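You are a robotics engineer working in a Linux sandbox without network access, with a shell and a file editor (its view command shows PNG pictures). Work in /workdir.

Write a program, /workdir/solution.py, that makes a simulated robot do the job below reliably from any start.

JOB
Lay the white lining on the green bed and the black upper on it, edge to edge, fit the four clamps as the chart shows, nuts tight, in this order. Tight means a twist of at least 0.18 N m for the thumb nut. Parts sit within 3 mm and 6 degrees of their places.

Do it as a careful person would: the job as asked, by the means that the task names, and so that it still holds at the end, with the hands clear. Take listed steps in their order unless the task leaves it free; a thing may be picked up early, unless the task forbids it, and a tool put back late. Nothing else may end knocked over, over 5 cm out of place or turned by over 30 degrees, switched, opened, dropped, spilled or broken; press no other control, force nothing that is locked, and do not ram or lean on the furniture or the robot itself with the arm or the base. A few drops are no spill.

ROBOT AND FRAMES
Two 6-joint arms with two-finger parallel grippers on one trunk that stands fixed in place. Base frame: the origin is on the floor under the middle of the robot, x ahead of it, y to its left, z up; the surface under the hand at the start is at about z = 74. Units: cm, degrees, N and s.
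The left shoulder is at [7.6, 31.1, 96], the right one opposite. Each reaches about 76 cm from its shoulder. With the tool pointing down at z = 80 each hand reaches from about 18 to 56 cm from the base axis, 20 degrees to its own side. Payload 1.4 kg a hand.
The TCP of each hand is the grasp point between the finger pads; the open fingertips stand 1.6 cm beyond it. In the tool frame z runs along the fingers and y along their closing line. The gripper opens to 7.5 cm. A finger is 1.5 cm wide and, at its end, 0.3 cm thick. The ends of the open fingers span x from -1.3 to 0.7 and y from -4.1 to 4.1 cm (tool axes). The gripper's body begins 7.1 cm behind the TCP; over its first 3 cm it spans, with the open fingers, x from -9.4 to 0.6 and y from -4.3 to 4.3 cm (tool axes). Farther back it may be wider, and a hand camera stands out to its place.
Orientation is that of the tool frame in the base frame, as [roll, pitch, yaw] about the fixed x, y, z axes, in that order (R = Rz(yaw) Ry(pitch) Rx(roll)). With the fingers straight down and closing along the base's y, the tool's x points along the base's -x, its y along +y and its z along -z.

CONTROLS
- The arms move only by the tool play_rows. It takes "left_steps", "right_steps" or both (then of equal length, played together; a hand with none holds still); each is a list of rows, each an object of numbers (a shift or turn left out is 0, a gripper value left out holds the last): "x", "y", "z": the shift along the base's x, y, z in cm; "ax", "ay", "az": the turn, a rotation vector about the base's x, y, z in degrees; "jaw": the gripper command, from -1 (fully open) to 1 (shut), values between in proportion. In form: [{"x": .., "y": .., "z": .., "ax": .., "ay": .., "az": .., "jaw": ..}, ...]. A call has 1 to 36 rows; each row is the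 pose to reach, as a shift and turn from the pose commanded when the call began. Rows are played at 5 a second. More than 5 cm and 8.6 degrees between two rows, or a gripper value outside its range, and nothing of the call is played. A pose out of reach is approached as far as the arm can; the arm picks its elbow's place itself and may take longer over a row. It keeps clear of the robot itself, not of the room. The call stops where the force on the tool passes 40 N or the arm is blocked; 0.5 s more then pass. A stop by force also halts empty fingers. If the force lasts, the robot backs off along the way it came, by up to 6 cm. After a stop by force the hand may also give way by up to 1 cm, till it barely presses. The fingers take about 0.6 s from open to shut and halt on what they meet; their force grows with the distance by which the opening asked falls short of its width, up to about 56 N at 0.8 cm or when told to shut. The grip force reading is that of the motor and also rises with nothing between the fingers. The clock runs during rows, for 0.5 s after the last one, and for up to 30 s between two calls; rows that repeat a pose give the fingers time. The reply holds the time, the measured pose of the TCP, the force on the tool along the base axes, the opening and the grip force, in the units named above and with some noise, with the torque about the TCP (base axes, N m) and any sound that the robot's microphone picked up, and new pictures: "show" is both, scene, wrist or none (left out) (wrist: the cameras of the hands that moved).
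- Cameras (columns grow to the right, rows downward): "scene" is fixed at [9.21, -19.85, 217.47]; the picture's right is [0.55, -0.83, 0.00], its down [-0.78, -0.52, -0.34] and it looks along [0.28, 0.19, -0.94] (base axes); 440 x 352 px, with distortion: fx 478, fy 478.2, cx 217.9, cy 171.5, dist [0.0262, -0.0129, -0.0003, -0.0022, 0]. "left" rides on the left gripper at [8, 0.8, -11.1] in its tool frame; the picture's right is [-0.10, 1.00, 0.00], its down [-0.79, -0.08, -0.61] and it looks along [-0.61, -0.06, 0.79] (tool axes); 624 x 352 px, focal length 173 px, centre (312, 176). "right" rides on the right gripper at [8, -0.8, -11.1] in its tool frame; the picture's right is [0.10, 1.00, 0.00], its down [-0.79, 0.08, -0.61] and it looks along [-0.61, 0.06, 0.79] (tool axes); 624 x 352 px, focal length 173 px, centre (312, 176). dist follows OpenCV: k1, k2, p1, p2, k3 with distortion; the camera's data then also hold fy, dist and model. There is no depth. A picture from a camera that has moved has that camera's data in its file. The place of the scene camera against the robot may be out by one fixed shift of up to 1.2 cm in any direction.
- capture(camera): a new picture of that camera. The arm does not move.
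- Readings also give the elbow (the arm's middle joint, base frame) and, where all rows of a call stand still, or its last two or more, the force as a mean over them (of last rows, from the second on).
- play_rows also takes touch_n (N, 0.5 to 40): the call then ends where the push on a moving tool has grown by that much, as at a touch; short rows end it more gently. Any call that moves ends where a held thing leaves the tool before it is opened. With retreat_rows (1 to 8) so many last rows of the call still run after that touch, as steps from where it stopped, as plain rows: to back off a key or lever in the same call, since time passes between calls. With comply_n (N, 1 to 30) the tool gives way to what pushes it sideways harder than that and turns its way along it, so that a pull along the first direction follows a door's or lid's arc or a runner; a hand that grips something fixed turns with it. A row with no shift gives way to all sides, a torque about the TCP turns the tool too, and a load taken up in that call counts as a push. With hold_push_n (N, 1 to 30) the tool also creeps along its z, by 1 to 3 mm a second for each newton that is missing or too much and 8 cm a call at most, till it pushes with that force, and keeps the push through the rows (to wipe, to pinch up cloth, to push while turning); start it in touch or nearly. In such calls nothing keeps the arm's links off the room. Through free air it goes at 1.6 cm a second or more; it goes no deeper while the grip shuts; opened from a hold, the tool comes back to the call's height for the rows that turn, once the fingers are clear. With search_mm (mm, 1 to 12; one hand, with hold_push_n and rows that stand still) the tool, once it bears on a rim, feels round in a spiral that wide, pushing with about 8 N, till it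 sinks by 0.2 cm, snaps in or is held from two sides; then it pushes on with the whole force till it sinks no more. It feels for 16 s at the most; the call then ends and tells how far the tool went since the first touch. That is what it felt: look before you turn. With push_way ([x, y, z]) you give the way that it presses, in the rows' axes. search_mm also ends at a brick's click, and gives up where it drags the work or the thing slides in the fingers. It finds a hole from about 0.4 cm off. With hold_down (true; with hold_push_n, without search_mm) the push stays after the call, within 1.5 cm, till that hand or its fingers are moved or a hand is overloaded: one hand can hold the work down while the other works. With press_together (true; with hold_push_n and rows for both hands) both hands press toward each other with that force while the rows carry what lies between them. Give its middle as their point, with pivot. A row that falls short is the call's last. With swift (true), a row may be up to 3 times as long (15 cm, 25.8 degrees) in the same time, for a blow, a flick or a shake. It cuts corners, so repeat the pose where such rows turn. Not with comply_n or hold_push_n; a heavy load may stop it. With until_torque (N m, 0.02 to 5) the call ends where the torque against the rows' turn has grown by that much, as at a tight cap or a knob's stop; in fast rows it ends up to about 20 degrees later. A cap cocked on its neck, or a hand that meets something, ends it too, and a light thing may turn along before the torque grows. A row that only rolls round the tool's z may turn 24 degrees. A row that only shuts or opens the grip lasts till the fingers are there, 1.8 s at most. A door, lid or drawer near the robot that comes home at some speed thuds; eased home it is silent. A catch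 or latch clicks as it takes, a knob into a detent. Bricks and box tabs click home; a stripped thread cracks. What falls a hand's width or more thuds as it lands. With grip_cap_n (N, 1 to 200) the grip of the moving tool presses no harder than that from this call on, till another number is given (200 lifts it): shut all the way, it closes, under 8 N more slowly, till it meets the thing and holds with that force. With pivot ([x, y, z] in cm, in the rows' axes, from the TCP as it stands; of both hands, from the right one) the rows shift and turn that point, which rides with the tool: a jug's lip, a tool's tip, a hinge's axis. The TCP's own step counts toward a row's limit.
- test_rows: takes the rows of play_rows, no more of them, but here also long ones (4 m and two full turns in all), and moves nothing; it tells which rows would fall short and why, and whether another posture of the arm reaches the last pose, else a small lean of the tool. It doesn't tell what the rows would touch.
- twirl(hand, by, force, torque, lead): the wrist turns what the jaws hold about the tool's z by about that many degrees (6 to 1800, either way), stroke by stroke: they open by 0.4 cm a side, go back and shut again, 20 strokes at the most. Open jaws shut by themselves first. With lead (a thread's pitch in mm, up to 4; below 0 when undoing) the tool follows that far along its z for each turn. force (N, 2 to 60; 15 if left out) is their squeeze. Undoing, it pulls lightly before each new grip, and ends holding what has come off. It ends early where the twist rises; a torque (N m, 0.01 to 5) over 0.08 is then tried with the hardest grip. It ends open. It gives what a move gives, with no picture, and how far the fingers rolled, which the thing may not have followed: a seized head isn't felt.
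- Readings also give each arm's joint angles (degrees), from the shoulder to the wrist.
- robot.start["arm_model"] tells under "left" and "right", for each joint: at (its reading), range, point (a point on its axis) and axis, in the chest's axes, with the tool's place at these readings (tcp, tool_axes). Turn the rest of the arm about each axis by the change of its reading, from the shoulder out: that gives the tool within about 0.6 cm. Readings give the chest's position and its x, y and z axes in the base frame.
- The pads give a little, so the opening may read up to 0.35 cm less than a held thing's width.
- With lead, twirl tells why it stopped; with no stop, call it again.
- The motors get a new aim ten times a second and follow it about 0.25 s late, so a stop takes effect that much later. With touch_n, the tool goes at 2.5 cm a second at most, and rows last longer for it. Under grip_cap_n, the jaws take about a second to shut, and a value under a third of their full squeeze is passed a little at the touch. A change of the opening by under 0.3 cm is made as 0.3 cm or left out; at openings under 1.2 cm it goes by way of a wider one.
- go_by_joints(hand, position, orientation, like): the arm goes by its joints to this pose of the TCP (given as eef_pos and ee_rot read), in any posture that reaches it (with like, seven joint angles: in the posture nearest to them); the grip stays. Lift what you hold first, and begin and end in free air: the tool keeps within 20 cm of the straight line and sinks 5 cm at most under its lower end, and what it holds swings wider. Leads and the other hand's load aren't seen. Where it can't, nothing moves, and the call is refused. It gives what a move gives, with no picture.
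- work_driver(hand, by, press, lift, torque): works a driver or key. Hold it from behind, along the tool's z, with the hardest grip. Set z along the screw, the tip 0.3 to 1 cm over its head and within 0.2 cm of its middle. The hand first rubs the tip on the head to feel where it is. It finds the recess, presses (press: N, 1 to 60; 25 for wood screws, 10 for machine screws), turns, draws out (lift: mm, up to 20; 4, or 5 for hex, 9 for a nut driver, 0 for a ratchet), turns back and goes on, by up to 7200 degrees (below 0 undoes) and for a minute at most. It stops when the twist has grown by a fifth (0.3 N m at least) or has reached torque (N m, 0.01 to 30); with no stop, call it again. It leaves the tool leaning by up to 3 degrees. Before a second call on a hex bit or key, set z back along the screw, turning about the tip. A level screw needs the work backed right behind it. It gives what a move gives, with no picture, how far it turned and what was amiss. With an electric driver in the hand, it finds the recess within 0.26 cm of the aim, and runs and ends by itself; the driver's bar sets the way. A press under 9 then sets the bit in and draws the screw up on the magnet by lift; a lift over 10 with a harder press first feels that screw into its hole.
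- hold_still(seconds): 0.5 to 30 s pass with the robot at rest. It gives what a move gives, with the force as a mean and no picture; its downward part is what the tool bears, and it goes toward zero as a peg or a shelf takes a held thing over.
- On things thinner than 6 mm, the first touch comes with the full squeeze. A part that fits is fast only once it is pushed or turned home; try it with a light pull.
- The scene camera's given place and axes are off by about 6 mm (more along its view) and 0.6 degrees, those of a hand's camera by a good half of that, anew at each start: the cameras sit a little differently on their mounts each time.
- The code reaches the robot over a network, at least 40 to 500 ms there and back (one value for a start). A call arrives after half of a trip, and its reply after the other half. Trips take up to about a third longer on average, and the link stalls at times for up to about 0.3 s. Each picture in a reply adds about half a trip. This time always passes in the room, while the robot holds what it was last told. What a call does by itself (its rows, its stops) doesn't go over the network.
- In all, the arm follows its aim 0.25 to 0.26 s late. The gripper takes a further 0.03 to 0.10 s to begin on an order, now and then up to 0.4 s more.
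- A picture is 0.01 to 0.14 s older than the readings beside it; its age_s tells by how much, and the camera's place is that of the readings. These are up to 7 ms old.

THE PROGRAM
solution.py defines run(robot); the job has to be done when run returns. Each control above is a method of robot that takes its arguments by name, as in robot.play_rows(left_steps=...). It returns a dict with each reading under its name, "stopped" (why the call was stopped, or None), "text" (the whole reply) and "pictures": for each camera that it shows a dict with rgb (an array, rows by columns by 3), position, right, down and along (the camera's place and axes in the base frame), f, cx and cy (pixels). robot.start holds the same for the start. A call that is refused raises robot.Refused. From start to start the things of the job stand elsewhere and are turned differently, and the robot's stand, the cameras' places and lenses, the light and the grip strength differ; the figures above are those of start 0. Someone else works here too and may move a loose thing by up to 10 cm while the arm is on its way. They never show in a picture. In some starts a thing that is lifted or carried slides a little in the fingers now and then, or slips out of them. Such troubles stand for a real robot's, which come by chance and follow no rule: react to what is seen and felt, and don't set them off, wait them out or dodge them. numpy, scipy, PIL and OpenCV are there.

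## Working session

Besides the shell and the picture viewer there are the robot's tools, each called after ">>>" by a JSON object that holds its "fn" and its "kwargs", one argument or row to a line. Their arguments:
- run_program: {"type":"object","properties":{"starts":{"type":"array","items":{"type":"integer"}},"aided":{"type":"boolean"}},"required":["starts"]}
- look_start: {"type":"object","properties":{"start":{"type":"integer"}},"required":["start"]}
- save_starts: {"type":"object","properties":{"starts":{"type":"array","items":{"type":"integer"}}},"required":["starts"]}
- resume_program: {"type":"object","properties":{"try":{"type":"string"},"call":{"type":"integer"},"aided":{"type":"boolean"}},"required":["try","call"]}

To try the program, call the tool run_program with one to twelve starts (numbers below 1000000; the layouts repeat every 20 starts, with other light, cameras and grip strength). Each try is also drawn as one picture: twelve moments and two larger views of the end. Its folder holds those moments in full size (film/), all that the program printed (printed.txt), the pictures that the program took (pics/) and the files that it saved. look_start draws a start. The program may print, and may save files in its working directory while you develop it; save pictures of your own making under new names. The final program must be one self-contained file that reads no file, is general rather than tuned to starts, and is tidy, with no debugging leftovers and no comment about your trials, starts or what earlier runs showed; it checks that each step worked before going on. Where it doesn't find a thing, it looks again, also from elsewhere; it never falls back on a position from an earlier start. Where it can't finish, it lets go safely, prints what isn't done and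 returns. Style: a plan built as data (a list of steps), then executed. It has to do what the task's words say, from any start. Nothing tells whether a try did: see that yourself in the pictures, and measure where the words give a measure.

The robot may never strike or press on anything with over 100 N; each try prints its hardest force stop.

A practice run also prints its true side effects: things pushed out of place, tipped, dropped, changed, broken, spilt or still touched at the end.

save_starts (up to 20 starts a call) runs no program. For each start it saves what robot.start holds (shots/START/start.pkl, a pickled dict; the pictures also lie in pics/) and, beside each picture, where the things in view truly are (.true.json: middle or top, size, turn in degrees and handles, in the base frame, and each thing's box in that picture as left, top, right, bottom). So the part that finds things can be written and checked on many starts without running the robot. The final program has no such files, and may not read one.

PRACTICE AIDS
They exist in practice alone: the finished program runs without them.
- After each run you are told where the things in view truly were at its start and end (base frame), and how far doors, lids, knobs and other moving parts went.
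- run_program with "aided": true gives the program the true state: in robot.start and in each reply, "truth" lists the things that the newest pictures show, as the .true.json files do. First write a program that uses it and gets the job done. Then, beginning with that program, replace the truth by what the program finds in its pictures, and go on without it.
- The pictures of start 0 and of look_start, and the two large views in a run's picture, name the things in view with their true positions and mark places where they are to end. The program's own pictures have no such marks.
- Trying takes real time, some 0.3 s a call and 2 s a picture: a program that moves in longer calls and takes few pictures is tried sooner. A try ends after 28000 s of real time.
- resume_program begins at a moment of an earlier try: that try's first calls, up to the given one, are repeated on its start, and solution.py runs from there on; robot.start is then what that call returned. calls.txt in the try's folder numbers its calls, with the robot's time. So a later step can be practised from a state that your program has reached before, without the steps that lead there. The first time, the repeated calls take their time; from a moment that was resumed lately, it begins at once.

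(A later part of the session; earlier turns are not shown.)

```bash
cd /workdir && cat src/50_bench.py
```

```text
# ---------------------------------------------------------------- the bench

# Places of the hand from the middle of its own shoulder line: x, y outward, z, yaw outward, pitch.
LOOKOUTS = [(30, 19, 96, 0, 0), (36, 19, 100, -30, 10), (28, 24, 100, -50, 15),
            (38, 30, 100, 30, 15)]
PARK = (27, 45, 96, 0, 0)
# The same in the pallet's frame.
PALLET_VIEWS = [(0, 10, 90, -10, 0), (-3, 8, 84, -80, 0), (3, 11, 82, -110, 0),
                (-4, -4, 84, -120, 15), (-9, 7, 82, -40, 0), (-6, -3, 83, 45, 15)]


def stance(arm, x, y, z, yaw, pitch):
    return tool_pose([x, arm.sign * y, z], arm.sign * yaw * DEG, pitch * DEG)


class Bench:
    """What is known of the things on the table, and the looks and ways that rest on it."""

    def __init__(self, rig):
        self.rig = rig
        self.arms = list(rig.arms.values())
        self.pallet = self.chart = None
        self.bare_spots = []
        self.shunned_spots = []
        self.laid = []
        self.loose = []
        self.fitted = []
        self.held = {}
        self.may_have_fallen = set()

    def seat(self, index, z):
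        return self.pallet @ flat_pose(SEATS[index], z)

    def floor(self, point):
        """The height of what a part stands on at this place."""
        local = apply(inverse(self.pallet), point)
        for polygon, z in ((BED, BED_Z + 0.5), (PLATE, PLATE_Z)):
            if depth_inside(polygon, [local])[0] > 0:
                return z
        return TABLE_Z

    def fitted_solids(self):
        return [apply(self.seat(index, PLATE_Z + CLAMP.height * (kind is NUT)), kind.corners)
                for kind, index in self.fitted]

    def obstacles(self, apart_from=None):
        """The convex things on the table, each as its corners."""
        solids = self.fitted_solids() + [apply(part.frame, part.kind.corners)
                                         for part in self.loose if part is not apart_from]
        if self.chart is not None:
            solids.append(apply(self.chart, CHART))
        if self.pallet is not None:
            solids += [apply(self.pallet, prism(polygon, TABLE_Z - 1, top)) for polygon, top in
                       ((PLATE, PLATE_Z), (BRACKETS, PLATE_Z), (BED, BED_Z + 0.65))]
            solids += [apply(self.seat(index, PLATE_Z), prism(circle(0.3, 8) - [x, 0], 0, top))
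                       for index in range(len(SEATS))
                       for x, top in ((0, STUD_TOP_Z - PLATE_Z), (PIN_BEHIND_STUD, 1.7))]
        return solids

    def clearance(self, frames, points, apart_from=None, floors=None):
        """For each frame, how near these points of it come to anything; 3 or more counts as 3.

        Given the floor that each frame stands on, only what rises above that floor counts.
        """
        world = points @ frames[:, :3, :3].transpose(0, 2, 1) + frames[:, None, :3, 3]
        gaps = np.full(world.shape[:2], 3.0)
        if floors is None:
            gaps, floors = np.minimum(gaps, world[..., 2] - TABLE_Z), np.zeros(len(frames))
        for solid in self.obstacles(apart_from):
            near = ((world > solid.min(0) - 3) & (world < solid.max(0) + 3)).all(-1)
            near[solid[:, 2].max() < floors + 0.3] = False
            if near.any():
                faces = spatial.ConvexHull(solid).equations
                outside = (world[near] @ faces[:, :3].T + faces[:, 3]).max(1)
                gaps[near] = np.minimum(gaps[near], outside)
        return gaps.min(1)

    def way(self, arm, goal, attempt=0):
        """Poses that lead to the goal through free air, by joints, drawn back where needed."""
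        def drawn_back(tool):
            radius = np.clip(arm.radius(tool[:3, 3]), 28, 38)
            position = arm.points[0] + radius * arm.outward(tool[:3, 3])
            return tool_pose([*position[:2], TRUNK[2] + 3], yaw_of(tool))

        def backed_off(tool):
            return shifted(tool, 4 * UP - 6 * arm.outward(tool[:3, 3]))

        start, points = arm.tool, hand_points(arm.gap)
        if arm in self.held:
            kind, held = self.held[arm]
            points = np.vstack([points, apply(held, kind.corners)])
        wanted = min(1.5, self.clearance(np.array([start, goal]), points).min() - 0.3)
        detours = [[], [shifted(start, 2 * UP), shifted(goal, 2 * UP)], [drawn_back(goal)],
                   [drawn_back(start)], [drawn_back(start), drawn_back(goal)]][2 * attempt:]
        ways = []
        for leaving, coming, detour in itertools.product(
                ([], [backed_off(start)]), ([], [backed_off(goal)]), detours):
            stops = np.array(leaving + detour + coming + [goal])
            joints = np.vstack([arm.joints, arm.postures(stops)])
            if not (arm.margin(joints[1:]) > DEG).all():
                continue
            poses = [arm.true_chain(between_joints)[0] for first, last in zip(joints, joints[1:])
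                     for between_joints in np.linspace(
                         first, last, 2 + int(np.abs(last - first).max() / (7 * DEG)))[1:]]
            poses[-1] = goal
            close_set = [tool for first, last in zip([start] + poses, poses)
                         for tool in between(first, last, 1.0)]
            room = self.clearance(np.array(close_set), points).min()
            if room > min(wanted, 0.5):
                flaws = max(wanted - room, 0), np.sum(~arm.reaches(np.array(poses), arm.gap, DEG))
                ways.append((flaws, poses))
                if not any(flaws):
                    break
        if not ways:
            raise Trouble("the %s arm finds no free way to %s" % (arm.side, goal[:3, 3].round()))
        return min(ways, key=lambda way: way[0])[1]

    def travel(self, arm, goal, **options):
        """Takes one hand to a goal, with the other out of its way."""
        goals = {arm: goal}
        for other in self.arms:
            park = stance(other, *PARK)
            if other is not arm and np.linalg.norm(difference(park, other.tool)[:3]) > 8:
                self.travel_both({other: park})
        self.travel_both(goals, **options)

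    def travel_both(self, goals, **options):
        for attempt in range(3):
            if self.rig.go_both({arm: self.way(arm, goal, attempt) for arm, goal in goals.items()},
                                stride=4.5, **options):
                return
        raise Trouble("a hand is stopped on its way")

    def landmarks(self, covered):
        return [Body(self.pallet @ pose(BED_Z * UP), BED_OUTLINE, "green",
                     check=green_beside(-1) if covered else None),
                Body(self.pallet @ pose(PLATE_Z * UP), PLATE_OUTLINE, "steel")]

    def look(self, arm, view=None, covered=False, pressing=False):
        """A view from where the hand is. What it shows of the pallet calibrates a free arm."""
        view = view or self.rig.view(arm)
        if self.chart is not None:
            view.hide(apply(self.chart, CHART))
        if pressing:
            view.covariance = view.covariance + np.diag([0.15 ** 2] * 3 + [(0.4 * DEG) ** 2] * 3)
        marks = self.landmarks(covered or bool(self.laid))
        expected = view.camera, view.covariance
        if len(arm.sightings) < 3:
            fit(view, marks[:1], (10, 6, 4))
            view.covariance = expected[1]
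        seen, information = fit(view, marks, (4, 3, 2.5))
        matched = sum(mark.matched for mark in marks)
        if matched <= max(15, 0.6 * sum(mark.good.sum() for mark in marks)):
            view.camera, view.covariance = expected
        elif not pressing:
            arm.sightings.append((arm.joints, arm.play, seen, information))
            arm.calibrate()
        return view

    def sight_bed(self, arm):
        """The view from here and the bed's pose in it, by the arm's own readings; or None."""
        self.rig.see_fingers(arm, self.rig.view(arm))
        view = self.rig.view(arm)
        place = find_flat(view, view.tint("green"), BED, BED_Z, view.tool[:2, 3], 40)
        if place is not None:
            bed = Body(flat_pose(place, BED_Z), BED_OUTLINE, "green",
                       np.r_[3, 3, 2, 5 * DEG, 5 * DEG, 10 * DEG])
            fit(view, [bed], (12, 8, 5, 3), move_camera=False)
            if bed.match > 0.7 and bed.matched > 50:
                return view, bed.frame

    def find_pallet(self):
        """Finds the pallet with both hands. From then on all poses are as the pallet has them."""
        for lookout in LOOKOUTS:
            self.travel_both({arm: stance(arm, *lookout) for arm in self.arms},
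                             gap=FULL_GAP, show="wrist")
            sights = {arm: self.sight_bed(arm) for arm in self.arms}
            if all(sights.values()):
                break
        else:
            raise Trouble("the pallet isn't in sight")
        first, second = (bed for _, bed in sights.values())
        self.pallet = flat_pose(place_of(nudged(first, difference(second, first) / 2)), 0)
        for arm, (view, bed) in sights.items():
            view.camera = self.pallet @ pose(BED_Z * UP) @ inverse(bed) @ view.camera
            self.look(arm, view)

    def calibrate(self, side):
        """Looks at the bare pallet from postures like those of the work to come."""
        arm = self.rig.arms[side]
        for view in PALLET_VIEWS:
            goal = arm.eased(self.pallet @ stance(arm, *view))
            self.travel(arm, goal, gap=FULL_GAP, show="wrist")
            if len(arm.finger_sightings) < 4:
                self.rig.see_fingers(arm, self.rig.view(arm))
            self.look(arm)
        if len(arm.sightings) < 4:
            raise Trouble("the %s hand doesn't see the pallet clearly" % arm.side)

    def overlook(self, attempt=0):
        """A view of the far half of the table from each hand; each attempt from another place."""
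        aside, yaw = [(25, 0), (32, 15), (18, -15)][attempt % 3]
        self.travel_both({arm: arm.eased(shifted(stance(arm, 42, aside, 97, yaw, 25),
                                                 [0, self.pallet[1, 3], 0]))
                          for arm in self.arms}, gap=FULL_GAP, show="wrist")
        return [self.look(arm) for arm in self.arms]

    def find_chart(self):
        for attempt in range(3):
            self.chart = find_chart(self.overlook(attempt), self.pallet)
            if self.chart is not None:
                return
        raise Trouble("the chart isn't in sight")

    def notice(self, view):
        """Brings the list of loose parts up to date with what this view shows.

        A sure part that the view misses is kept, but in doubt.
        """
        for solid in self.fitted_solids():
            view.hide(solid)
        unseen, found = self.loose[:], []
        for kind, fallen in ((CLAMP, CLAMP.fallen), (NUT, [NUT_ON_RIM])):
            kinds = [kind] + fallen * (kind in self.may_have_fallen)
            for readings in find_parts(view, kinds, self.floor):
                twins = [part for part in unseen
                         if part.kind.upright is kind and part.is_at(readings[0].position, 2.5)]
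                unseen = [part for part in unseen if part not in twins]
                part = likeliest(readings, view, twins[0] if twins else None)
                if part.sure or not any(part.is_at(spot, 3) for spot in self.bare_spots):
                    found.append(part)
        missed = [part for part in unseen if part.in_plain_sight(view)]
        self.loose = found + [part for part in unseen if part.sure or part not in missed]
        for part in missed:
            part.match = 0

    def forget(self, position):
        """Notes that what looked like a part is none. Something may lie there all the same."""
        self.bare_spots.append(position)
        self.shunned_spots.append(position)
        self.loose = [part for part in self.loose if part.sure or not part.is_at(position, 3)]

    def search(self, attempt):
        """Looks over the far and the near half of the table for loose parts."""
        for view in self.overlook(attempt):
            self.notice(view)
        if attempt:
            self.bare_spots = []
            lookout = LOOKOUTS[attempt % len(LOOKOUTS)]
            self.travel_both({arm: stance(arm, *lookout) for arm in self.arms}, show="wrist")
            for arm in self.arms:
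                self.notice(self.look(arm))

    def stand_clear(self):
        """Sets down whatever a hand still holds, and takes both hands away from the work."""
        for arm in self.arms:
            try:
                if arm.grip > 5 and arm.gap > 0.15:
                    below = shifted(arm.aim, (TABLE_Z + TIP - arm.tool[2, 3]) * UP)
                    self.rig.play({arm: between(arm.aim, below, 1.0)}, touch_n=8)
                    self.rig.relax(arm, gap=arm.gap + 2)
                if arm.tool[2, 3] < STUD_TOP_Z + 4:
                    self.rig.play({arm: between(arm.aim, shifted(arm.aim, 4 * UP), 1.0)})
                self.travel_both({arm: stance(arm, *PARK)})
            except (Trouble, self.rig.robot.Refused) as trouble:
                print("The %s hand stays where it is, as %s." % (arm.side, trouble))
```

```bash
cd /workdir && cat src/70_parts.py
```

```text
# ---------------------------------------------------------------- ways to move a clamp or a nut

HOVER = 3.5
TURNS = np.array([flat_pose([0, 0, yaw], 0) for yaw in np.arange(0, 360, 15) * DEG])
# Where a part may be set down to be taken anew, in the pallet's frame.
REST_PLACES = [(x, side * y) for side in (1, -1)
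               for x, y in ((-3.3, 12.2), (-6, 21.5), (5, 22), (-3, 29), (6, 31))]
SHORTEST_STROKE, LONGEST_STROKE = 60 * DEG, 210 * DEG
RELAY_COST = 8.0
RAKED_RADIUS = 51.0
PITCHES = (-20, -10, 0, 8, 15, 22, 30, 37, 44)


class Grasp:
    """The tool's pose in a part's frame, with the fingertips on the floor beside the part.

    With a skew, the hand comes in turned by that much and the part swings round as it shuts.
    With a tip, it sets the part down pitched by that much more, so that it topples over.
    Only an exact grasp is good for setting the part on its stud.
    """

    def __init__(self, width, yaw, pitch, x=0.0, skew=0, tip=0, exact=False):
        def on_floor(turned, pitched):
            tool = tool_pose([x, 0, 0], turned * DEG, pitched * DEG) @ pose([0, 0, -0.85])
            return shifted(tool, -UP * (apply(tool, FINGER)[:, 2].min() + 0.07))

        self.before, self.tool = on_floor(yaw + skew, pitch), on_floor(yaw, pitch + tip)
        self.width, self.tips, self.exact = width, tip != 0, exact
        self.gap = min(width + 2.3 + abs(skew) / 15, FULL_GAP)
        self.cost = (pitch / 28) ** 2 + (skew / 25) ** 2 + 2 * (width > 5)


def grasps_for(kind):
    """Grasps across a part and along it; the latter roll a fallen part toward upright."""
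    if kind is NUT:
        return [Grasp(NUT.width, 0, pitch, exact=0 <= pitch <= 15) for pitch in PITCHES]
    body, middle = (-0.8, -0.1) if kind.upright is CLAMP else (0, 0)
    grasps = [Grasp(kind.width, yaw, pitch, body, skew,
                    exact=kind is CLAMP and pitch <= 30 and not skew)
              for yaw in (0, 180) for pitch in PITCHES for skew in (0, -15, 15, -30, 30)
              if pitch >= 30 or not skew]
    grasps += [Grasp(kind.length, yaw, pitch, middle)
               for yaw in (-90, 90) for pitch in PITCHES if pitch < 30]
    tip = np.arctan2(kind.width, kind.height) / DEG + 14
    return grasps + [Grasp(kind.length, yaw, pitch, middle, tip=way * tip)
                     for yaw in (-90, 90) for pitch in PITCHES for way in (-1, 1)
                     if -32 < pitch + way * tip < 49 and way * yaw * kind.roll < 0]


class Move:
    """A part, the arm and the grasp to take it with, and where it rests if not on its stud."""

    def __init__(self, cost, arm, part, frame, grasp, rest):
        self.cost, self.arm, self.part, self.frame = cost, arm, part, frame
        self.grasp, self.rest = grasp, rest


class Planner:
    """Weighs the ways to bring a part to a stud: at once, or set down and taken anew."""

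    def __init__(self, bench, kind, index):
        self.bench, self.kind, self.index, self.grasps = bench, kind, index, grasps_for(kind)
        self.hands = np.array([hand_points(grasp.gap) for grasp in self.grasps])
        self.failures = {arm: np.zeros(len(self.grasps)) for arm in bench.arms}

    def note_failure(self, move):
        self.failures[move.arm][self.grasps.index(move.grasp)] += 1

    def costs(self, arm, frames, taking, part=None):
        """What each grasp costs on a part in each of the frames, to take it or to set it down."""
        tools = frames[:, None] @ [grasp.before if taking else grasp.tool for grasp in self.grasps]
        costs = np.maximum(arm.strain(tools), arm.strain(pose(HOVER * UP) @ tools))
        rows, columns = np.nonzero(np.isfinite(costs))
        room = self.bench.clearance(tools[rows, columns], self.hands[columns], part,
                                    frames[rows, 2, 3])
        costs[rows, columns] += np.where(room > 0.5, 2 * np.maximum(1.5 - room, 0), np.inf)
        return costs + taking * (self.failures[arm] ** 2 + [grasp.cost for grasp in self.grasps])

    def allows(self, arm, grasp, frame, part):
        return np.isfinite(self.costs(arm, frame[None], True, part)[0, self.grasps.index(grasp)])

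    def stroke(self, arm, tool):
        """The nut's yaws between which the arm can turn it, greater first, and the strain of it."""
        seat = self.bench.seat(self.index, STUD_TOP_Z)
        yaws = arm.bearing(seat[:3, 3]) + np.arange(110, -111, -5) * DEG
        tools = np.array([flat_pose([*seat[:2, 3], yaw], seat[2, 3]) for yaw in yaws]) @ tool
        strain = arm.strain(tools)
        good = (strain < 0.9) & arm.reaches(pose(2 * UP) @ tools) & arm.reaches(pose(-UP) @ tools)
        labels = ndimage.label(good)[0]
        run = good & (labels == np.bincount(labels, good).argmax())
        if run.sum() * 5 * DEG <= SHORTEST_STROKE:
            return 0, -SHORTEST_STROKE, np.inf
        return yaws[run][0], max(yaws[run][-1], yaws[run][0] - LONGEST_STROKE), strain[run].mean()

    def seat_costs(self, arm):
        """What it costs with each grasp to set the part on its stud."""
        if self.kind is NUT:
            first, last, strain = np.array([self.stroke(arm, grasp.tool)
                                            for grasp in self.grasps]).T
            costs = 12 * (LONGEST_STROKE / (first - last) - 1 + strain)
        else:
            costs = 3 * self.costs(arm, self.bench.seat(self.index, PLATE_Z)[None], False)[0]
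        return costs + [grasp.cost if grasp.exact else np.inf for grasp in self.grasps]

    def rests(self):
        """The frames in which a part can rest, and for each arm what each grasp costs there.

        That includes the cost of taking it on from there, by a second rest if need be. For a
        fallen part the way ends where it is tipped over.
        """
        places = apply(self.bench.pallet, at_height(REST_PLACES, 0))
        frames = np.array([pose([*place[:2], self.bench.floor(place)]) @ TURNS for place in places])
        frames = frames.reshape(-1, 4, 4)
        room = self.bench.clearance(frames, self.kind.corners, None, frames[:, 2, 3])
        crowding = np.where(room > 0.7, np.maximum(2 - room, 0), np.inf)[:, None]
        for spot in self.bench.shunned_spots:
            crowding[np.linalg.norm(frames[:, :2, 3] - spot[:2], axis=1) < 4] += 4 * RELAY_COST
        arms = self.bench.arms
        taking = {arm: self.costs(arm, frames, True) for arm in arms}
        setting = {arm: self.costs(arm, frames, False) + crowding for arm in arms}
        ahead = seat = {arm: self.seat_costs(arm) for arm in arms}
        for _ in range(2):
            onward = np.min([(taking[arm] + ahead[arm]).min(1) for arm in arms], 0)
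            if self.kind.round:
                onward = onward.reshape(len(places), -1).min(1).repeat(len(TURNS))
            onward = np.where([grasp.tips for grasp in self.grasps], 0, onward[:, None])
            costs = {arm: RELAY_COST + setting[arm] + onward for arm in arms}
            ahead = {arm: np.minimum(seat[arm], costs[arm].min(0)) for arm in arms}
        return frames, costs

    def best_move(self):
        """The cheapest next move of any known part; None if there is none."""
        parts = [part for part in self.bench.loose if part.kind is self.kind]
        if not parts:
            return None
        rests, rest_costs = self.rests()
        moves = []
        for arm in self.bench.arms:
            ahead = np.vstack([self.seat_costs(arm), rest_costs[arm]])
            for part in parts:
                frames = part.frame @ (TURNS if self.kind.round else TURNS[:1])
                costs = self.costs(arm, frames, True, part) + ahead.min(0)
                turned, grasp = np.unravel_index(costs.argmin(), costs.shape)
                rest = ahead[:, grasp].argmin()
                far = np.linalg.norm((part.position - self.bench.pallet[:3, 3])[:2]) / 30
                moves.append(Move(costs.min() + far + 2 * (not part.sure), arm, part,
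                                  frames[turned], self.grasps[grasp],
                                  rests[rest - 1] if rest else None))
        return min((move for move in moves if np.isfinite(move.cost)),
                   key=lambda move: move.cost, default=None)

    def raking(self, arm, part, rolls=np.arange(-105, 106, 15) * DEG):
        """The tool with its shut fingertips behind the part, or else on it, to draw it nearer.

        Also gives where it ends, and its roll; gives None if that can't be done.
        """
        middle = apply(part.frame, [-0.5 * (part.kind.upright is CLAMP), 0, 0.9])
        outward, hand = arm.outward(middle), hand_points(0)
        along, across = np.abs(outward @ part.frame[:3, :2])
        edge = 0.5 / max(along / part.kind.length, across / part.kind.width)
        stroke = np.clip(arm.radius(middle) - RAKED_RADIUS, 5, 12) * outward
        choices = np.array([(roll, lean) for roll in rolls for lean in np.arange(0, 59, 2) * DEG])
        for beyond in (edge + 1, edge + 0.3, 0.4):
            tools = np.array([arm.leaned(tool_pose(middle + beyond * outward,
                                                   arm.bearing(middle) + roll), lean)
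                              for roll, lean in choices]) @ inverse(FINGERTIPS)
            ways = [pose(shift) @ tools
                    for shift in (0.4 * outward, HOVER * UP, -stroke / 2, -stroke)]
            room = np.min([arm.reaches(way, 0) * self.bench.clearance(
                way, hand[hand[:, 2] < -1.5], part) for way in ways], 0)
            if room.max() > 1:
                best = np.where(room > 1, np.minimum(room, 2) - 3 * choices[:, 1], -9).argmax()
                return tools[best], shifted(tools[best], -stroke), choices[best, 0]

    def best_rest(self, arm, grasp):
        rests, costs = self.rests()
        costs = costs[arm][:, self.grasps.index(grasp)]
        if not np.isfinite(costs.min()):
            raise Trouble("there is no room to set the %s down" % self.kind.name)
        return rests[costs.argmin()]
```

```bash
cd /workdir && cat src/75_fitter.py
```

```text
# ---------------------------------------------------------------- fitting a clamp or a nut

MOVES, SEARCHES, OFFERS, TAPS, STROKES = 24, 6, 6, 8, 45
FULL_GRIP = 200
RUNNING_GAP, FREE_GAP = NUT.width - 0.55, NUT.width + 1.5
TIGHT = 0.18


def likeliest_spot(misses, reach):
    """Where best to aim beside a stud as it is seen, given the spots that were not in its reach."""
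    spots = np.moveaxis(np.mgrid[-0.8:0.81:0.04, -0.8:0.81:0.04], 0, -1)
    chance = (1 + (spots ** 2).sum(-1) / 0.3 ** 2) ** -3
    for miss in misses:
        chance *= 1 - 0.75 * np.exp(-(np.linalg.norm(spots - miss, axis=-1) / reach) ** 4)
    return spots.reshape(-1, 2)[ndimage.gaussian_filter(chance, 3).argmax()]


class Fitter:
    """Takes a clamp or a nut off the table and fits it on one stud."""

    kind = None

    def __init__(self, bench, index):
        self.bench, self.rig, self.index = bench, bench.rig, index
        self.planners = [Planner(bench, kind, index) for kind in [self.kind] + self.kind.fallen]
        self.planner = self.arm = self.grasp = self.held = self.origin = None
        self.misses = {arm: [] for arm in bench.arms}
        self.drifts = []

    @property
    def holds(self):
        return abs(self.arm.gap - self.grasp.width) < 0.45

    @property
    def frame(self):
        """The frame of the held part, at its foot."""
        return self.arm.tool @ self.held

    @property
    def height(self):
        return self.frame[2, 3]

    def recognise(self, view, known):
        """The known part with what the view adds to it; None if it is gone or lies another way."""
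        self.bench.notice(view)
        return next((part for part in self.bench.loose
                     if part.kind is known.kind and part.is_at(known.position, 2.5)), None)

    def find_again(self, move):
        """Goes over the part and looks. Its frame for the grasp, or None if it isn't as planned."""
        arm, part, frame, doubted = self.arm, move.part, move.frame, not move.part.sure
        for height in (10, HOVER) if doubted else (HOVER,):
            tool = frame @ self.grasp.before
            back = arm.outward(tool[:3, 3]) * (HOVER - height) / 2
            self.bench.travel(arm, arm.eased(shifted(tool, height * UP + back)),
                              gap=self.grasp.gap, show="wrist")
            view = self.bench.look(arm)
            part = self.recognise(view, part)
            if part is None or not part.sure and height == HOVER:
                if doubted:
                    self.bench.forget(frame[:3, 3])
                return None
            seen = fit_part(view, part.kind, part.frame, flat_spread(1, 0.2), (6, 4, 3, 2))
            step = difference(seen.frame, frame) * [1, 1, 1, 0, 0, not part.kind.round]
            frame = nudged(frame, step)
            if (abs(step[5]) > 25 * DEG or seen.match < 0.5 and height == HOVER
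                    or not self.planner.allows(arm, self.grasp, frame, part)):
                return None
        self.bench.loose.remove(part)
        return arm.tool @ inverse(view.tool) @ frame

    def see_held(self, view):
        """The held part's pose in the tool frame as the view shows it; None if it is askew."""
        world, view.camera = view.camera, self.grasp.tool @ view.mount
        frame = self.fit_held(view) if self.holds else None
        view.camera = world
        return None if frame is None else inverse(self.grasp.tool) @ frame

    def take(self, move):
        """Picks the part up, fingertips on the floor, so that its height in the hand is known."""
        self.arm, self.grasp = arm, grasp = move.arm, move.grasp
        self.origin = self.find_again(move)
        if self.origin is None:
            return False
        tool = self.origin @ grasp.before
        self.rig.go(arm, shifted(tool, HOVER * UP), shifted(tool, 2.1 * UP), stride=1.5)
        self.rig.trim(arm, shifted(tool, 2.1 * UP), within=0.15, tries=2)
        self.rig.press(arm, tool, 1.5, stride=0.9)
        self.rig.stay(arm, hold=1, gap=0, grip_cap_n=FULL_GRIP,
                      show="wrist" if move.rest is None else "none")
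        if not self.holds:
            self.let_go(grasp.gap)
            self.look_round()
            return False
        self.held = self.see_held(self.rig.view(arm)) if move.rest is None else None
        self.bench.held[arm] = move.part.kind, inverse(grasp.tool)
        self.rig.go(arm, shifted(tool, HOVER * UP), stride=1.5)
        return True

    def let_go(self, gap):
        self.bench.held.pop(self.arm, None)
        self.rig.relax(self.arm, gap=gap)
        tool = self.arm.tool
        self.rig.go(self.arm, shifted(tool, 2 * UP), self.arm.eased(shifted(tool, HOVER * UP)),
                    stride=1.2, show="wrist")

    def look_round(self):
        self.bench.notice(self.bench.look(self.arm))

    def set_down(self, rest):
        tool, kind = rest @ self.grasp.tool, self.bench.held[self.arm][0]
        self.bench.travel(self.arm, shifted(tool, HOVER * UP))
        if self.holds:
            self.rig.press(self.arm, tool, 1.0, stride=0.9)
            self.let_go(self.grasp.gap)
            self.bench.loose.append(Part(kind.tipped, rest, match=0) if self.grasp.tips
                                    else Part(kind, rest))
            self.look_round()

    def rake(self, part):
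        """Draws a part that no grasp reaches nearer, with the fingertips. Tells if it tried."""
        self.arm = arm = min(self.bench.arms, key=lambda arm: arm.radius(part.position))
        raking = self.planner.raking(arm, part)
        if raking is None:
            return False
        lookout = shifted(raking[0], 7 * UP - 4 * arm.outward(part.position))
        self.bench.travel(arm, arm.eased(lookout), gap=0, show="wrist")
        view = self.bench.look(arm)
        seen = self.recognise(view, part)
        if seen is None or not seen.sure:
            self.bench.forget(part.position)
            return True
        raking = self.planner.raking(arm, seen, raking[2:])
        if raking is not None:
            first, last = (arm.tool @ inverse(view.tool) @ tool for tool in raking[:2])
            self.rig.go(arm, shifted(first, HOVER * UP), shifted(first, 2 * UP), stride=1.5)
            self.rig.press(arm, first, 2.5)
            stroke = difference(last, first)[:3]
            self.rig.play({arm: between(arm.aim, shifted(arm.aim, stroke), 0.7)})
            self.rig.relax(arm)
            self.rig.go(arm, shifted(arm.tool, 2 * UP + 0.7 * unit(-stroke)),
                        shifted(arm.tool, 7 * UP), stride=2, show="wrist")
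            self.bench.loose.remove(seen)
            self.look_round()
        return True

    def offer(self, yaw):
        """Holds the part just over its stud. Gives its frame on the stud; None if it has slid."""
        arm = self.arm
        top = flat_pose([*self.bench.seat(self.index, 0)[:2, 3], yaw], STUD_TOP_Z)
        tool = shifted(top, 0.6 * UP) @ inverse(self.held)
        if np.linalg.norm(difference(tool, arm.tool)[:2]) > 2:
            self.bench.travel(arm, shifted(tool, 1.4 * UP))
        else:
            self.rig.go(arm, shifted(arm.tool, (STUD_TOP_Z + 2 - self.height) * UP),
                        shifted(tool, 1.4 * UP), stride=1.2)
        self.rig.go(arm, tool, stride=0.5, hold=2, show="wrist")
        view = self.rig.view(arm)
        held = self.see_held(view)
        if held is None or np.linalg.norm(difference(held, self.held)[:3]) > 0.2:
            return None
        view.hide(apply(held, self.kind.corners), view.mount)
        self.bench.look(arm, view)
        return arm.tool @ inverse(view.tool) @ top

    def tap(self, top, spot):
        """Sets the part down at this spot beside the stud's top as seen; gives where it landed."""
        aim = spot - np.sum(self.drifts, 0) / (len(self.drifts) + 1)
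        self.rig.tap(self.arm, shifted(top, [*aim, 0]), self.held)
        landed = difference(self.frame, top)[:2]
        self.drifts.append(landed - aim)
        return landed

    def lower(self, z, force):
        """Lowers the part straight down to this height, and tells whether it got there."""
        self.rig.press(self.arm, shifted(self.arm.tool, (z - self.height) * UP), force, 0.4)
        return self.height < z + 0.3

    def twist(self, axis, angle, stride=7 * DEG, **options):
        """Turns the held part about the upright through this point, aiming for its height."""
        yaws = place_of(self.frame)[2] + np.linspace(0, angle, 2 + int(abs(angle) / stride))[1:]
        tools = [flat_pose([*axis[:2], yaw], axis[2]) @ inverse(self.held) for yaw in yaws]
        return self.rig.go(self.arm, *tools, pressing=True, **options)

    def carry_out(self, move):
        """Makes one move; tells whether the part is on its stud after it."""
        self.drifts = []
        taken = self.take(move)
        if taken and self.held is not None and self.mount():
            return True
        if not taken or move.rest is None:
            self.planner.note_failure(move)
        if taken and self.holds:
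            self.set_down(self.planner.best_rest(self.arm, self.grasp)
                          if move.rest is None else move.rest)
        return False

    def recover(self, trouble):
        """Gets the hand free after a move that it couldn't finish."""
        print("Trying another way, as %s." % trouble)
        if self.arm in self.bench.held and self.holds:
            try:
                self.set_down(self.planner.best_rest(self.arm, self.grasp))
            except Trouble:
                if self.arm in self.bench.held:
                    self.set_down(self.origin)

    def next_move(self):
        """A move of an upright part, or else of a fallen one; None if there is neither."""
        for self.planner in self.planners:
            move = self.planner.best_move()
            if move is not None:
                return move

    def search(self, attempt):
        self.bench.may_have_fallen.add(self.kind)
        self.bench.search(attempt)

    def bring(self):
        """Makes moves till a part is on the stud."""
        searches = 0
        for _ in range(MOVES):
            move = self.next_move()
            try:
                if move is not None and self.carry_out(move):
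                    return
                parts = [part for part in self.bench.loose if part.kind.upright is self.kind]
                if move is None and not any(self.rake(part) for part in parts):
                    if searches == SEARCHES:
                        break
                    self.search(searches)
                    searches += 1
            except Trouble as trouble:
                if move is not None:
                    self.planner.note_failure(move)
                self.recover(trouble)
            if self.bench.held.pop(self.arm, None):
                print("A %s has slipped out of the fingers." % self.kind.name)
                self.search(1)
        raise Trouble("no %s can be brought onto this stud" % self.kind.name)

    def run(self):
        self.bring()
        self.finish()
        self.bench.fitted.append((self.kind, self.index))


class ClampFitter(Fitter):
    """Sets a clamp over its stud and its pin, down onto the plate."""

    kind = CLAMP

    def fit_held(self, view):
        spread = np.array([0.7, 0.1, 0.01, 0, 0, 2 * DEG])
        part = max((fit_part(view, CLAMP, pose([x, 0, 0]), spread, (6, 4, 3, 2, 2))
                    for x in (0, -0.5, 0.5)), key=lambda part: part.match)
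        return part.frame if part.match > 0.55 else None

    def find_stud(self, top):
        """Taps round the stud's top till the clamp sinks over it."""
        for _ in range(TAPS):
            landed = self.tap(top, likeliest_spot(self.misses[self.arm], 0.15))
            if self.height < top[2, 3] - 0.15:
                if self.lower(top[2, 3] - 0.75, 1.5):
                    return True
                top = shifted(top, (self.height - top[2, 3]) * UP)
            self.misses[self.arm].append(landed)
        return False

    def find_pin(self, top):
        """Lowers the clamp on its stud, turning it to and fro if it comes down on the pin."""
        axis = self.frame[:3, 3]
        for angle in np.array([0, 2, -2, 4, -4, 7, -7]) * DEG:
            if angle:
                self.twist([*axis[:2], self.height - 0.3], angle - difference(self.frame, top)[5])
            if np.hypot(*difference(self.frame, top)[:2]) > 0.8:
                return False
            if self.lower(PLATE_Z, 3):
                return True
        return False

    def mount(self):
        for _ in range(OFFERS):
            top = self.offer(place_of(self.bench.seat(self.index, 0))[2])
            if top is None:
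                return False
            if self.find_stud(top) and self.find_pin(top):
                return True
            self.rig.relax(self.arm)
        return False

    def finish(self):
        self.let_go(CLAMP.width + 1.5)


class NutFitter(Fitter):
    """Starts a nut on its stud, runs it down stroke by stroke, and tightens it."""

    kind = NUT
    first = last = axis = None

    def fit_held(self, view):
        """Finds the nut's far rim; the jaws centre it sideways."""
        shifts, rim = np.outer(np.arange(-1, 1.01, 0.02), [1, 0, 0]), circle(1, 72)[np.r_[-8:9]]
        inner, outer = (view.sample(view.channels["brass"], view.project(
            shifts[:, None] + at_height(radius * rim, 1.34))[0]) for radius in (1.08, 1.32))
        contrast = (inner - outer).mean(1)
        return pose(shifts[contrast.argmax()]) if contrast.max() > 2 else None

    def mount(self):
        """Turns the nut onto the thread, till a light pull doesn't lift it.

        One that won't take after a fall is held to be upside down.
        """
        self.first, self.last, _ = self.planner.stroke(self.arm, self.grasp.tool)
        for _ in range(OFFERS):
            top = self.offer(self.first)
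            if top is None:
                return False
            spot = likeliest_spot(self.misses[self.arm], 0.25)
            for attempt in range(TAPS):
                landed = self.tap(top, spot)
                if np.linalg.norm(landed - spot) < 0.12 + 0.015 * attempt:
                    break
            self.axis = top[:3, 3] + [*landed, 0]
            self.twist(self.axis - 0.7 * UP, max(self.last - self.first, -110 * DEG))
            before = self.height
            self.rig.go(self.arm, shifted(self.arm.tool, 1.1 * UP), stride=0.5, pressing=True,
                        hold=2)
            if self.holds and self.height < before + 0.5:
                return True
            self.misses[self.arm].append(landed)
        if NUT in self.bench.may_have_fallen:
            self.bench.held[self.arm] = NUT_UPSIDE_DOWN, self.held
            self.misses[self.arm] = []
        return False

    def swing(self, yaw, gap, **options):
        """Sets the fingers to this gap, and swings the hand round the stud to this yaw."""
        arm, middle = self.arm, (self.first + self.last) / 2
        now = middle + wrapped(place_of(self.frame)[2] - middle)
        yaws = np.linspace(now, yaw, 2 + int(abs(yaw - now) / (20 * DEG)))[1:]
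        tools = [flat_pose([*self.axis[:2], part], self.axis[2]) @ inverse(self.held)
                 for part in yaws]
        aims, runs = self.rig.route(arm, tools, 3.5, swift=True)
        arrived = self.rig.play({arm: [arm.aim] + aims}, gap=gap, swift=True, **options)
        if arrived and gap > NUT.width:
            arm.infer_aim(runs)
        return arrived

    def tighten(self):
        """Turns the nut on in small steps with the full grip; tells whether it got tight."""
        self.swing(min(self.first, (self.first + self.last) / 2 + 50 * DEG), FREE_GAP)
        self.rig.stay(self.arm, hold=1, gap=0)
        firm = 0
        for _ in range(int(min(self.first - self.last, 110 * DEG) / (7 * DEG))):
            self.twist(self.axis, -6 * DEG, hold=2)
            firm += self.arm.moment[2] > 1.8 * TIGHT
            if self.arm.moment[2] > 2.7 * TIGHT or firm == 5:
                return True
        return False

    def finish(self):
        self.rig.relax(self.arm)
        for _ in range(STROKES):
            self.swing(self.first, FREE_GAP)
            ran = self.swing(self.last, RUNNING_GAP, until_torque=0.2)
            if not ran or self.arm.moment[2] > 1.5 * TIGHT:
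                self.rig.relax(self.arm)
                if self.tighten():
                    self.let_go(FREE_GAP)
                    return
        self.let_go(FREE_GAP)
        raise Trouble("a nut doesn't get tight")
```

```bash
cd /workdir && tail -32 runs/083_start222/calls.txt | tr '\n' ';'; echo; ls runs/083_start222 runs/083_start222/pics | tr '\n' ' '; echo; tail -40 runs/083_start223/calls.txt | tr '\n' ';'; ls runs/083_start223/pics | tail -50 | tr '\n' ' '
```

```text
20 64.7 s play_rows;21 66.9 s play_rows;22 70.6 s play_rows;23 72.1 s play_rows;24 75.4 s play_rows;25 76.8 s play_rows;26 77.9 s play_rows;27 82.1 s play_rows;28 85.3 s play_rows;29 88.3 s play_rows;30 89.5 s play_rows;31 93.7 s play_rows;32 96.9 s play_rows;33 98.3 s play_rows;34 99.7 s play_rows;35 103.7 s play_rows;36 106.5 s play_rows;37 108.1 s play_rows;38 109.3 s play_rows;39 113.2 s play_rows;40 116.4 s play_rows;41 117.8 s play_rows;42 119.0 s play_rows;43 123.2 s play_rows;44 126.0 s play_rows;45 127.6 s play_rows;46 128.8 s play_rows;47 132.9 s play_rows;48 135.5 s play_rows;49 136.5 s play_rows;50 141.9 s play_rows;51 142.9 s play_rows;
runs/083_start222: calls.txt film film.png pics printed.txt solution.py  runs/083_start222/pics: 000_left.json 000_left.png 000_right.json 000_right.png 000_scene.json 000_scene.png 001_left.json 001_left.png 001_right.json 001_right.png 002_left.json 002_left.png 002_right.json 002_right.png 005_left.json 005_left.png 006_left.json 006_left.png 008_left.json 008_left.png 009_left.json 009_left.png 010_left.json 010_left.png 012_left.json 012_left.png 015_right.json 015_right.png 016_right.json 016_right.png 018_right.json 018_right.png 019_right.json 019_right.png 020_right.json 020_right.png 022_right.json 022_right.png 023_left.json 023_left.png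 023_right.json 023_right.png 026_left.json 026_left.png 032_left.json 032_left.png 037_left.json 037_left.png 043_left.json 043_left.png 049_left.json 049_left.png 054_left.json 054_left.png 059_left.json 059_left.png 064_left.json 064_left.png 
163 396.4 s play_rows;164 400.7 s play_rows;165 402.2 s play_rows;166 403.1 s play_rows;167 405.1 s play_rows;168 406.9 s play_rows;169 408.6 s play_rows;170 415.0 s play_rows;171 417.1 s play_rows;172 418.3 s play_rows;173 419.6 s play_rows;174 421.3 s play_rows;175 426.5 s play_rows;176 428.0 s play_rows;177 429.7 s play_rows;178 431.1 s play_rows;179 432.7 s play_rows;180 435.2 s play_rows;181 437.0 s play_rows;182 439.4 s play_rows;183 441.0 s play_rows;184 443.1 s play_rows;185 444.4 s play_rows;186 445.7 s play_rows;187 447.5 s play_rows;188 452.0 s play_rows;189 455.6 s play_rows;190 458.7 s play_rows;191 462.3 s play_rows;192 464.9 s play_rows;193 470.4 s play_rows;194 476.5 s play_rows;195 481.3 s play_rows;196 484.2 s play_rows;197 487.8 s play_rows;198 490.9 s play_rows;199 495.2 s play_rows;200 497.4 s play_rows;201 501.9 s play_rows;202 504.4 s play_rows;219_left.json 219_left.png 225_left.json 225_left.png 226_left.json 226_left.png 226_right.json 226_right.png 228_left.json 228_left.png 228_right.json 228_right.png 229_left.json 229_left.png 229_right.json 229_right.png 230_left.json 230_left.png 230_right.json 230_right.png 231_left.json 231_left.png 231_right.json 231_right.png 233_left.json 233_left.png 235_left.json 235_left.png 235_right.json 235_right.png 236_left.json 236_left.png 236_right.json 236_right.png 237_left.json 237_left.png 237_right.json 237_right.png 238_left.json 238_left.png 238_right.json 238_right.png 239_left.json 239_left.png 239_right.json 239_right.png 240_left.json 240_left.png 240_right.json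 240_right.png 
```

```bash
cd /workdir && cat src/20_arm.py
```

```text
# ---------------------------------------------------------------- arms

JOINTS = [0, 1, 3, 4, 5, 6]
FRICTION_LAG = np.array([0.22, 0.92, 0.50, 0.48, 0.48, 0.38]) * DEG
LAG_SCATTER = 0.18 * DEG
JOINT_STIFFNESS = np.array([8000.0] * 3 + [1000.0] * 3)
SHOULDER_STIFFNESS = 5000.0
TRUNK = np.array([17.1, 44.0, 86.0])
SHOULDER_RADIUS, SHOULDER_TOP = 7.8, 104.0
# Errors of an arm: joint zeros, place and turn of its base and of its camera, play, sag.
ZERO, BASE, MOUNT, PLAY, SAG = (slice(0, 6), slice(6, 12), slice(12, 18), slice(18, 24),
                                slice(24, 27))
ERROR_SPREAD = np.r_[np.array([2.0, 0.8, 0.8, 3.0, 3.0, 3.0]) * DEG,
                     [3.5, 3.5, 1.2], np.array([0.7, 0.7, 4.0]) * DEG,
                     [0.3] * 3, [0.35 * DEG] * 3, [0.08 * DEG] * 6, [0.3 * DEG] * 3]
USUAL_ERRORS = np.r_[np.zeros(18), np.array([-0.12, -0.04, 0, -0.03, -0.08, -0.03]) * DEG,
                     np.zeros(3)]


def read_tool(reply, side):
    roll, pitch, yaw = np.array(reply[side + "_ee_rot"]) * DEG
    rotation = turn([0, 0, yaw]) @ turn([0, pitch, 0]) @ turn([roll, 0, 0])
    return pose(reply[side + "_eef_pos"], rotation)


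def nearest_rotation(columns):
    left, _, right = np.linalg.svd(np.column_stack(columns))
    return left @ right


def read_camera(picture):
    axes = nearest_rotation([picture["right"], picture["down"], picture["along"]])
    return pose(picture["position"], axes)


class Arm:
    """One arm's kinematics, both as its motors read them and as the pictures show them to be."""

    def __init__(self, start, side):
        model = start["arm_model"][side]
        chest = pose(start["chest position"], nearest_rotation(start["chest axes"]))
        self.side = side
        self.sign = 1 if side == "left" else -1
        self.reference = np.array(model["at"])[JOINTS] * DEG
        self.limits = np.array(model["range"])[JOINTS] * DEG
        self.points = apply(chest, np.array(model["point"])[JOINTS])
        self.axes = unit(np.array(model["axis"])[JOINTS] @ chest[:3, :3].T)
        self.reference_tool = chest @ pose(model["tcp"], nearest_rotation(model["tool_axes"]))
        self.mount = inverse(read_tool(start, side)) @ read_camera(start["pictures"][side])
        self.measure_links()
        self.errors = USUAL_ERRORS.copy()
        self.covariance = np.diag(ERROR_SPREAD ** 2)
        self.sightings = []
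        self.finger_sightings = []
        self.lose_aim(start)

    def measure_links(self):
        """The links of the upright arm, as height + 1j * reach, and the TCP from the wrist."""
        tool, points, _ = self.chain(np.array([0, 0, 0, 0, 90, 0]) * DEG)
        wrist = np.r_[points[5, :2], points[4, 2]]
        steps = np.diff(np.vstack([points[:4], wrist]), axis=0)
        self.links = steps[:, 2] + 1j * steps[:, 0]
        self.wrist_to_tcp = -apply(inverse(tool), wrist)

    def read(self, reply):
        self.read_pose = read_tool(reply, self.side)
        joints = np.array(reply[self.side + "_joint angles"])[JOINTS] * DEG
        self.joints = self.solve(self.read_pose, joints, self.chain)[0]
        self.set_aim(self.aim)
        self.gap = reply[self.side + "_finger_gap"]
        self.grip = reply[self.side + "_grip_force"]
        self.force = np.array(reply.get(self.side + "_mean force")
                              or reply[self.side + "_contact_force"])
        self.moment = np.array(reply[self.side + "_moment"])

    def lose_aim(self, reply, likely=None):
        """The robot has set the commanded pose itself, somewhere near the pose that is read."""
        self.aim = read_tool(reply, self.side)
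        if likely is not None and np.linalg.norm(difference(likely, self.aim)[:3]) < 2:
            self.aim = likely
        self.aim_doubt = np.full(6, (0.5 * DEG) ** 2)
        self.read(reply)

    def give(self, force):
        """How far below what it touches the hand has to aim, here, to press with this force."""
        return force * self.radius(self.aim[:3, 3]) ** 2 / SHOULDER_STIFFNESS

    def follow_push(self, force):
        """The robot has lowered the commanded pose till the tool presses with this force."""
        below = self.read_pose[2, 3] - self.aim[2, 3]
        self.set_aim(shifted(self.aim, UP * (below - self.give(force + 3))))
        self.aim_doubt = np.maximum(self.aim_doubt, (1.0 * DEG) ** 2)

    def set_aim(self, aim):
        self.aim = aim
        self.lag = self.solve(aim, self.joints, self.chain)[0] - self.joints
        self.play = np.clip(self.lag / (0.5 * self.friction(self.joints)), -1, 1)

    def infer_aim(self, runs):
        """After these last runs through free air, the joints trail the aim by their friction."""
        gain = (np.abs(runs) > DEG) * self.aim_doubt / (self.aim_doubt + LAG_SCATTER ** 2)
        lag = self.lag + gain * (np.sign(runs) * self.friction(self.joints) - self.lag)
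        self.aim_doubt = (1 - gain) * self.aim_doubt + (0.04 * DEG) ** 2
        self.set_aim(self.chain(self.joints + lag)[0])

    def margin(self, joints):
        """How far the joints are from the nearest end of their ranges."""
        return np.minimum(joints - self.limits[:, 0], self.limits[:, 1] - joints).min(-1)

    def chain(self, joints):
        """The tool's pose as the motors would read it, with each joint's point and axis."""
        rotation, shift = np.eye(3), np.zeros(3)
        points, axes = np.empty((6, 3)), np.empty((6, 3))
        for k, (point, axis) in enumerate(zip(self.points, self.axes)):
            points[k], axes[k] = rotation @ point + shift, rotation @ axis
            rotation = rotation @ turn(axis * (joints[k] - self.reference[k]))
            shift = points[k] - rotation @ point
        return pose(shift, rotation) @ self.reference_tool, points, axes

    def sag_loads(self, joints):
        """About how far out the weights lie from the three pitch joints, less the usual."""
        upper = np.sin(joints[1])
        fore = np.sin(joints[1] + joints[2])
        hand = np.sin(joints[1] + joints[2] + joints[3])
        return np.array([upper + 0.7 * fore + 0.3 * hand - 1.1, fore + 0.4 * hand - 0.8, hand])

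    def friction(self, joints):
        """By how much each joint trails its aim as it slides; the shoulder's load adds to it."""
        return FRICTION_LAG * [1, max(1 + self.sag_loads(joints)[0] / 1.1, 0.3), 1, 1, 1, 1]

    def true_chain(self, joints, play=np.zeros(6)):
        true_joints = joints + self.errors[ZERO] + self.errors[PLAY] * play
        true_joints[1:4] += self.errors[SAG] * self.sag_loads(joints)
        tool, points, axes = self.chain(true_joints)
        base = self.base
        return base @ tool, apply(base, points), axes @ base[:3, :3].T

    @property
    def base(self):
        foot = pose(self.points[0])
        return nudged(foot, self.errors[BASE]) @ inverse(foot)

    @property
    def tool(self):
        return self.true_chain(self.joints, self.play)[0]

    @property
    def true_mount(self):
        return nudged(self.mount, self.errors[MOUNT])

    def solve(self, goal, joints, chain=None):
        """The joint readings for a pose of the tool, and whether they reach it."""
        chain = chain or self.true_chain
        joints = joints.copy()
        scale = np.array([1, 1, 1, 20, 20, 20.0])
        for _ in range(30):
            tool, points, axes = chain(joints)
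            miss = difference(goal, tool) * scale
            if np.abs(miss).max() < 2e-3:
                return joints, True
            slopes = np.hstack([cross(axes, tool[:3, 3] - points), axes]) * scale
            step = np.linalg.solve(slopes @ slopes.T + 0.05 * np.eye(6), slopes @ miss)
            joints += step * min(1.0, 0.4 / np.abs(step).max())
        return joints, False

    def bearing(self, position):
        """The direction from the shoulder to this position."""
        return np.arctan2(position[1] - self.points[0, 1], position[0] - self.points[0, 0])

    def outward(self, position):
        return unit((position - self.points[0]) * [1, 1, 0])

    def radius(self, position):
        return np.hypot(*(position[:2] - self.points[0, :2]))

    def postures(self, tools):
        """Joint readings for any number of poses, without play and sag; nan where too far."""
        tools = inverse(self.base) @ tools
        across, along = tools[..., :3, 0], tools[..., :3, 2]
        wrist = tools[..., :3, 3] - tools[..., :3, :3] @ self.wrist_to_tcp - self.points[0]
        outward = unit(wrist * [1, 1, 0])
        hinge = cross(UP, outward)
        pitch = np.arctan2((along * outward).sum(-1), along[..., 2]) % (2 * np.pi)
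        shoulder, upper, fore, link = self.links
        reach = (wrist[..., 2] + 1j * (wrist * outward).sum(-1)
                 - shoulder - link * np.exp(1j * pitch))
        cosine = (abs(reach) ** 2 - abs(upper) ** 2 - abs(fore) ** 2) / abs(2 * upper * fore)
        elbow = np.arccos(np.clip(cosine, -1, 1)) - np.angle(fore)
        lift = np.angle(reach / (upper + fore * np.exp(1j * elbow)))
        unrolled = np.cos(pitch)[..., None] * outward - np.sin(pitch)[..., None] * UP
        roll = np.arctan2((cross(unrolled, across) * along).sum(-1), (unrolled * across).sum(-1))
        joints = [-self.sign * np.arctan2(outward[..., 1], outward[..., 0]), lift, elbow,
                  pitch - lift - elbow, np.arccos(-self.sign * (along * hinge).sum(-1)),
                  -self.sign * roll]
        joints = np.stack(joints, -1) - self.errors[ZERO]
        return np.where(cosine[..., None] < 0.985, joints, np.nan)

    def reaches(self, tools, gap=4.5, spare=3 * DEG):
        """Which of the poses lie within the joints' ranges and keep the hand off the robot."""
        joints = self.postures(tools).reshape(-1, 6)
        good = self.margin(joints) > spare
        hand = np.tile(apply(self.reference_tool, hand_points(gap)), (good.sum(), 1, 1))
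        for k in range(5, -1, -1):
            angles = (joints[good, k] - self.reference[k])[:, None, None]
            arms = hand - self.points[k]
            across = cross(self.axes[k], arms)
            hand += np.sin(angles) * across + (1 - np.cos(angles)) * cross(self.axes[k], across)
        beside = np.linalg.norm((hand - self.points[0])[..., :2], axis=-1) > SHOULDER_RADIUS
        good[good] = ((np.abs(hand) > TRUNK).any(2)
                      & (beside | (hand[..., 2] > SHOULDER_TOP))).all(1)
        return good.reshape(tools.shape[:-2])

    def strain(self, tools):
        """0 for easy poses, more near a straight elbow or a joint's end; inf out of reach."""
        joints = self.postures(tools)
        strain = (np.clip(2 - joints[..., 2] / (35 * DEG), 0, 1)
                  + np.clip(1.4 - self.margin(joints) / (9 * DEG), 0, 1))
        return np.where(self.reaches(tools), strain, np.inf)

    def leaned(self, tool, angle):
        """The pose with its fingers swung away from the shoulder."""
        bearing = self.bearing(tool[:3, 3])
        return nudged(tool, angle * np.array([0, 0, 0, np.sin(bearing), -np.cos(bearing), 0]))

    def eased(self, tool):
        """The pose, leaned as far as the arm needs to reach it."""
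        for angle in np.arange(0, 61, 5) * DEG:
            if self.reaches(self.leaned(tool, angle)):
                return self.leaned(tool, angle)
        raise Trouble("the %s arm can't reach %s" % (self.side, tool[:3, 3].round()))

    def camera_model(self, joints, play):
        """The camera's pose, its slopes by the errors, and the scatter that they don't explain."""
        tool, points, axes = self.true_chain(joints, play)
        camera = tool @ self.true_mount
        by_joint = np.hstack([cross(axes, camera[:3, 3] - points), axes]).T
        slopes = np.zeros((6, len(self.errors)))
        slopes[:, ZERO] = by_joint
        slopes[:, BASE] = np.eye(6)
        slopes[:3, 9:12] = cross(np.eye(3), camera[:3, 3] - points[0]).T
        slopes[:, MOUNT] = np.kron(np.eye(2), tool[:3, :3])
        slopes[:, PLAY] = by_joint * play
        slopes[:, SAG] = by_joint[:, 1:4] * self.sag_loads(joints)
        scatter = (by_joint @ by_joint.T * (0.08 * DEG) ** 2
                   + np.diag([0.02 ** 2] * 3 + [(0.04 * DEG) ** 2] * 3))
        return camera, slopes, scatter

    def expected_camera(self):
        camera, slopes, scatter = self.camera_model(self.joints, self.play)
        return camera, slopes @ self.covariance @ slopes.T + scatter

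    def calibrate(self):
        """Finds the errors that best explain all sightings of the pallet and of the fingers."""
        for _ in range(4):
            normal = np.diag(ERROR_SPREAD ** -2.0)
            pull = normal @ (USUAL_ERRORS - self.errors)
            for mount, weight in self.finger_sightings:
                normal[MOUNT, MOUNT] += weight
                pull[MOUNT] += weight @ difference(mount, self.true_mount)
            for joints, play, seen, information in self.sightings:
                camera, slopes, scatter = self.camera_model(joints, play)
                weight = information @ np.linalg.inv(np.eye(6) + scatter @ information)
                miss = difference(seen, camera)
                if len(self.sightings) > 4:
                    weight = weight / (1 + miss @ weight @ miss / 30)
                normal += slopes.T @ weight @ slopes
                pull += slopes.T @ weight @ miss
            self.covariance = np.linalg.inv(normal)
            self.errors = self.errors + self.covariance @ pull
```

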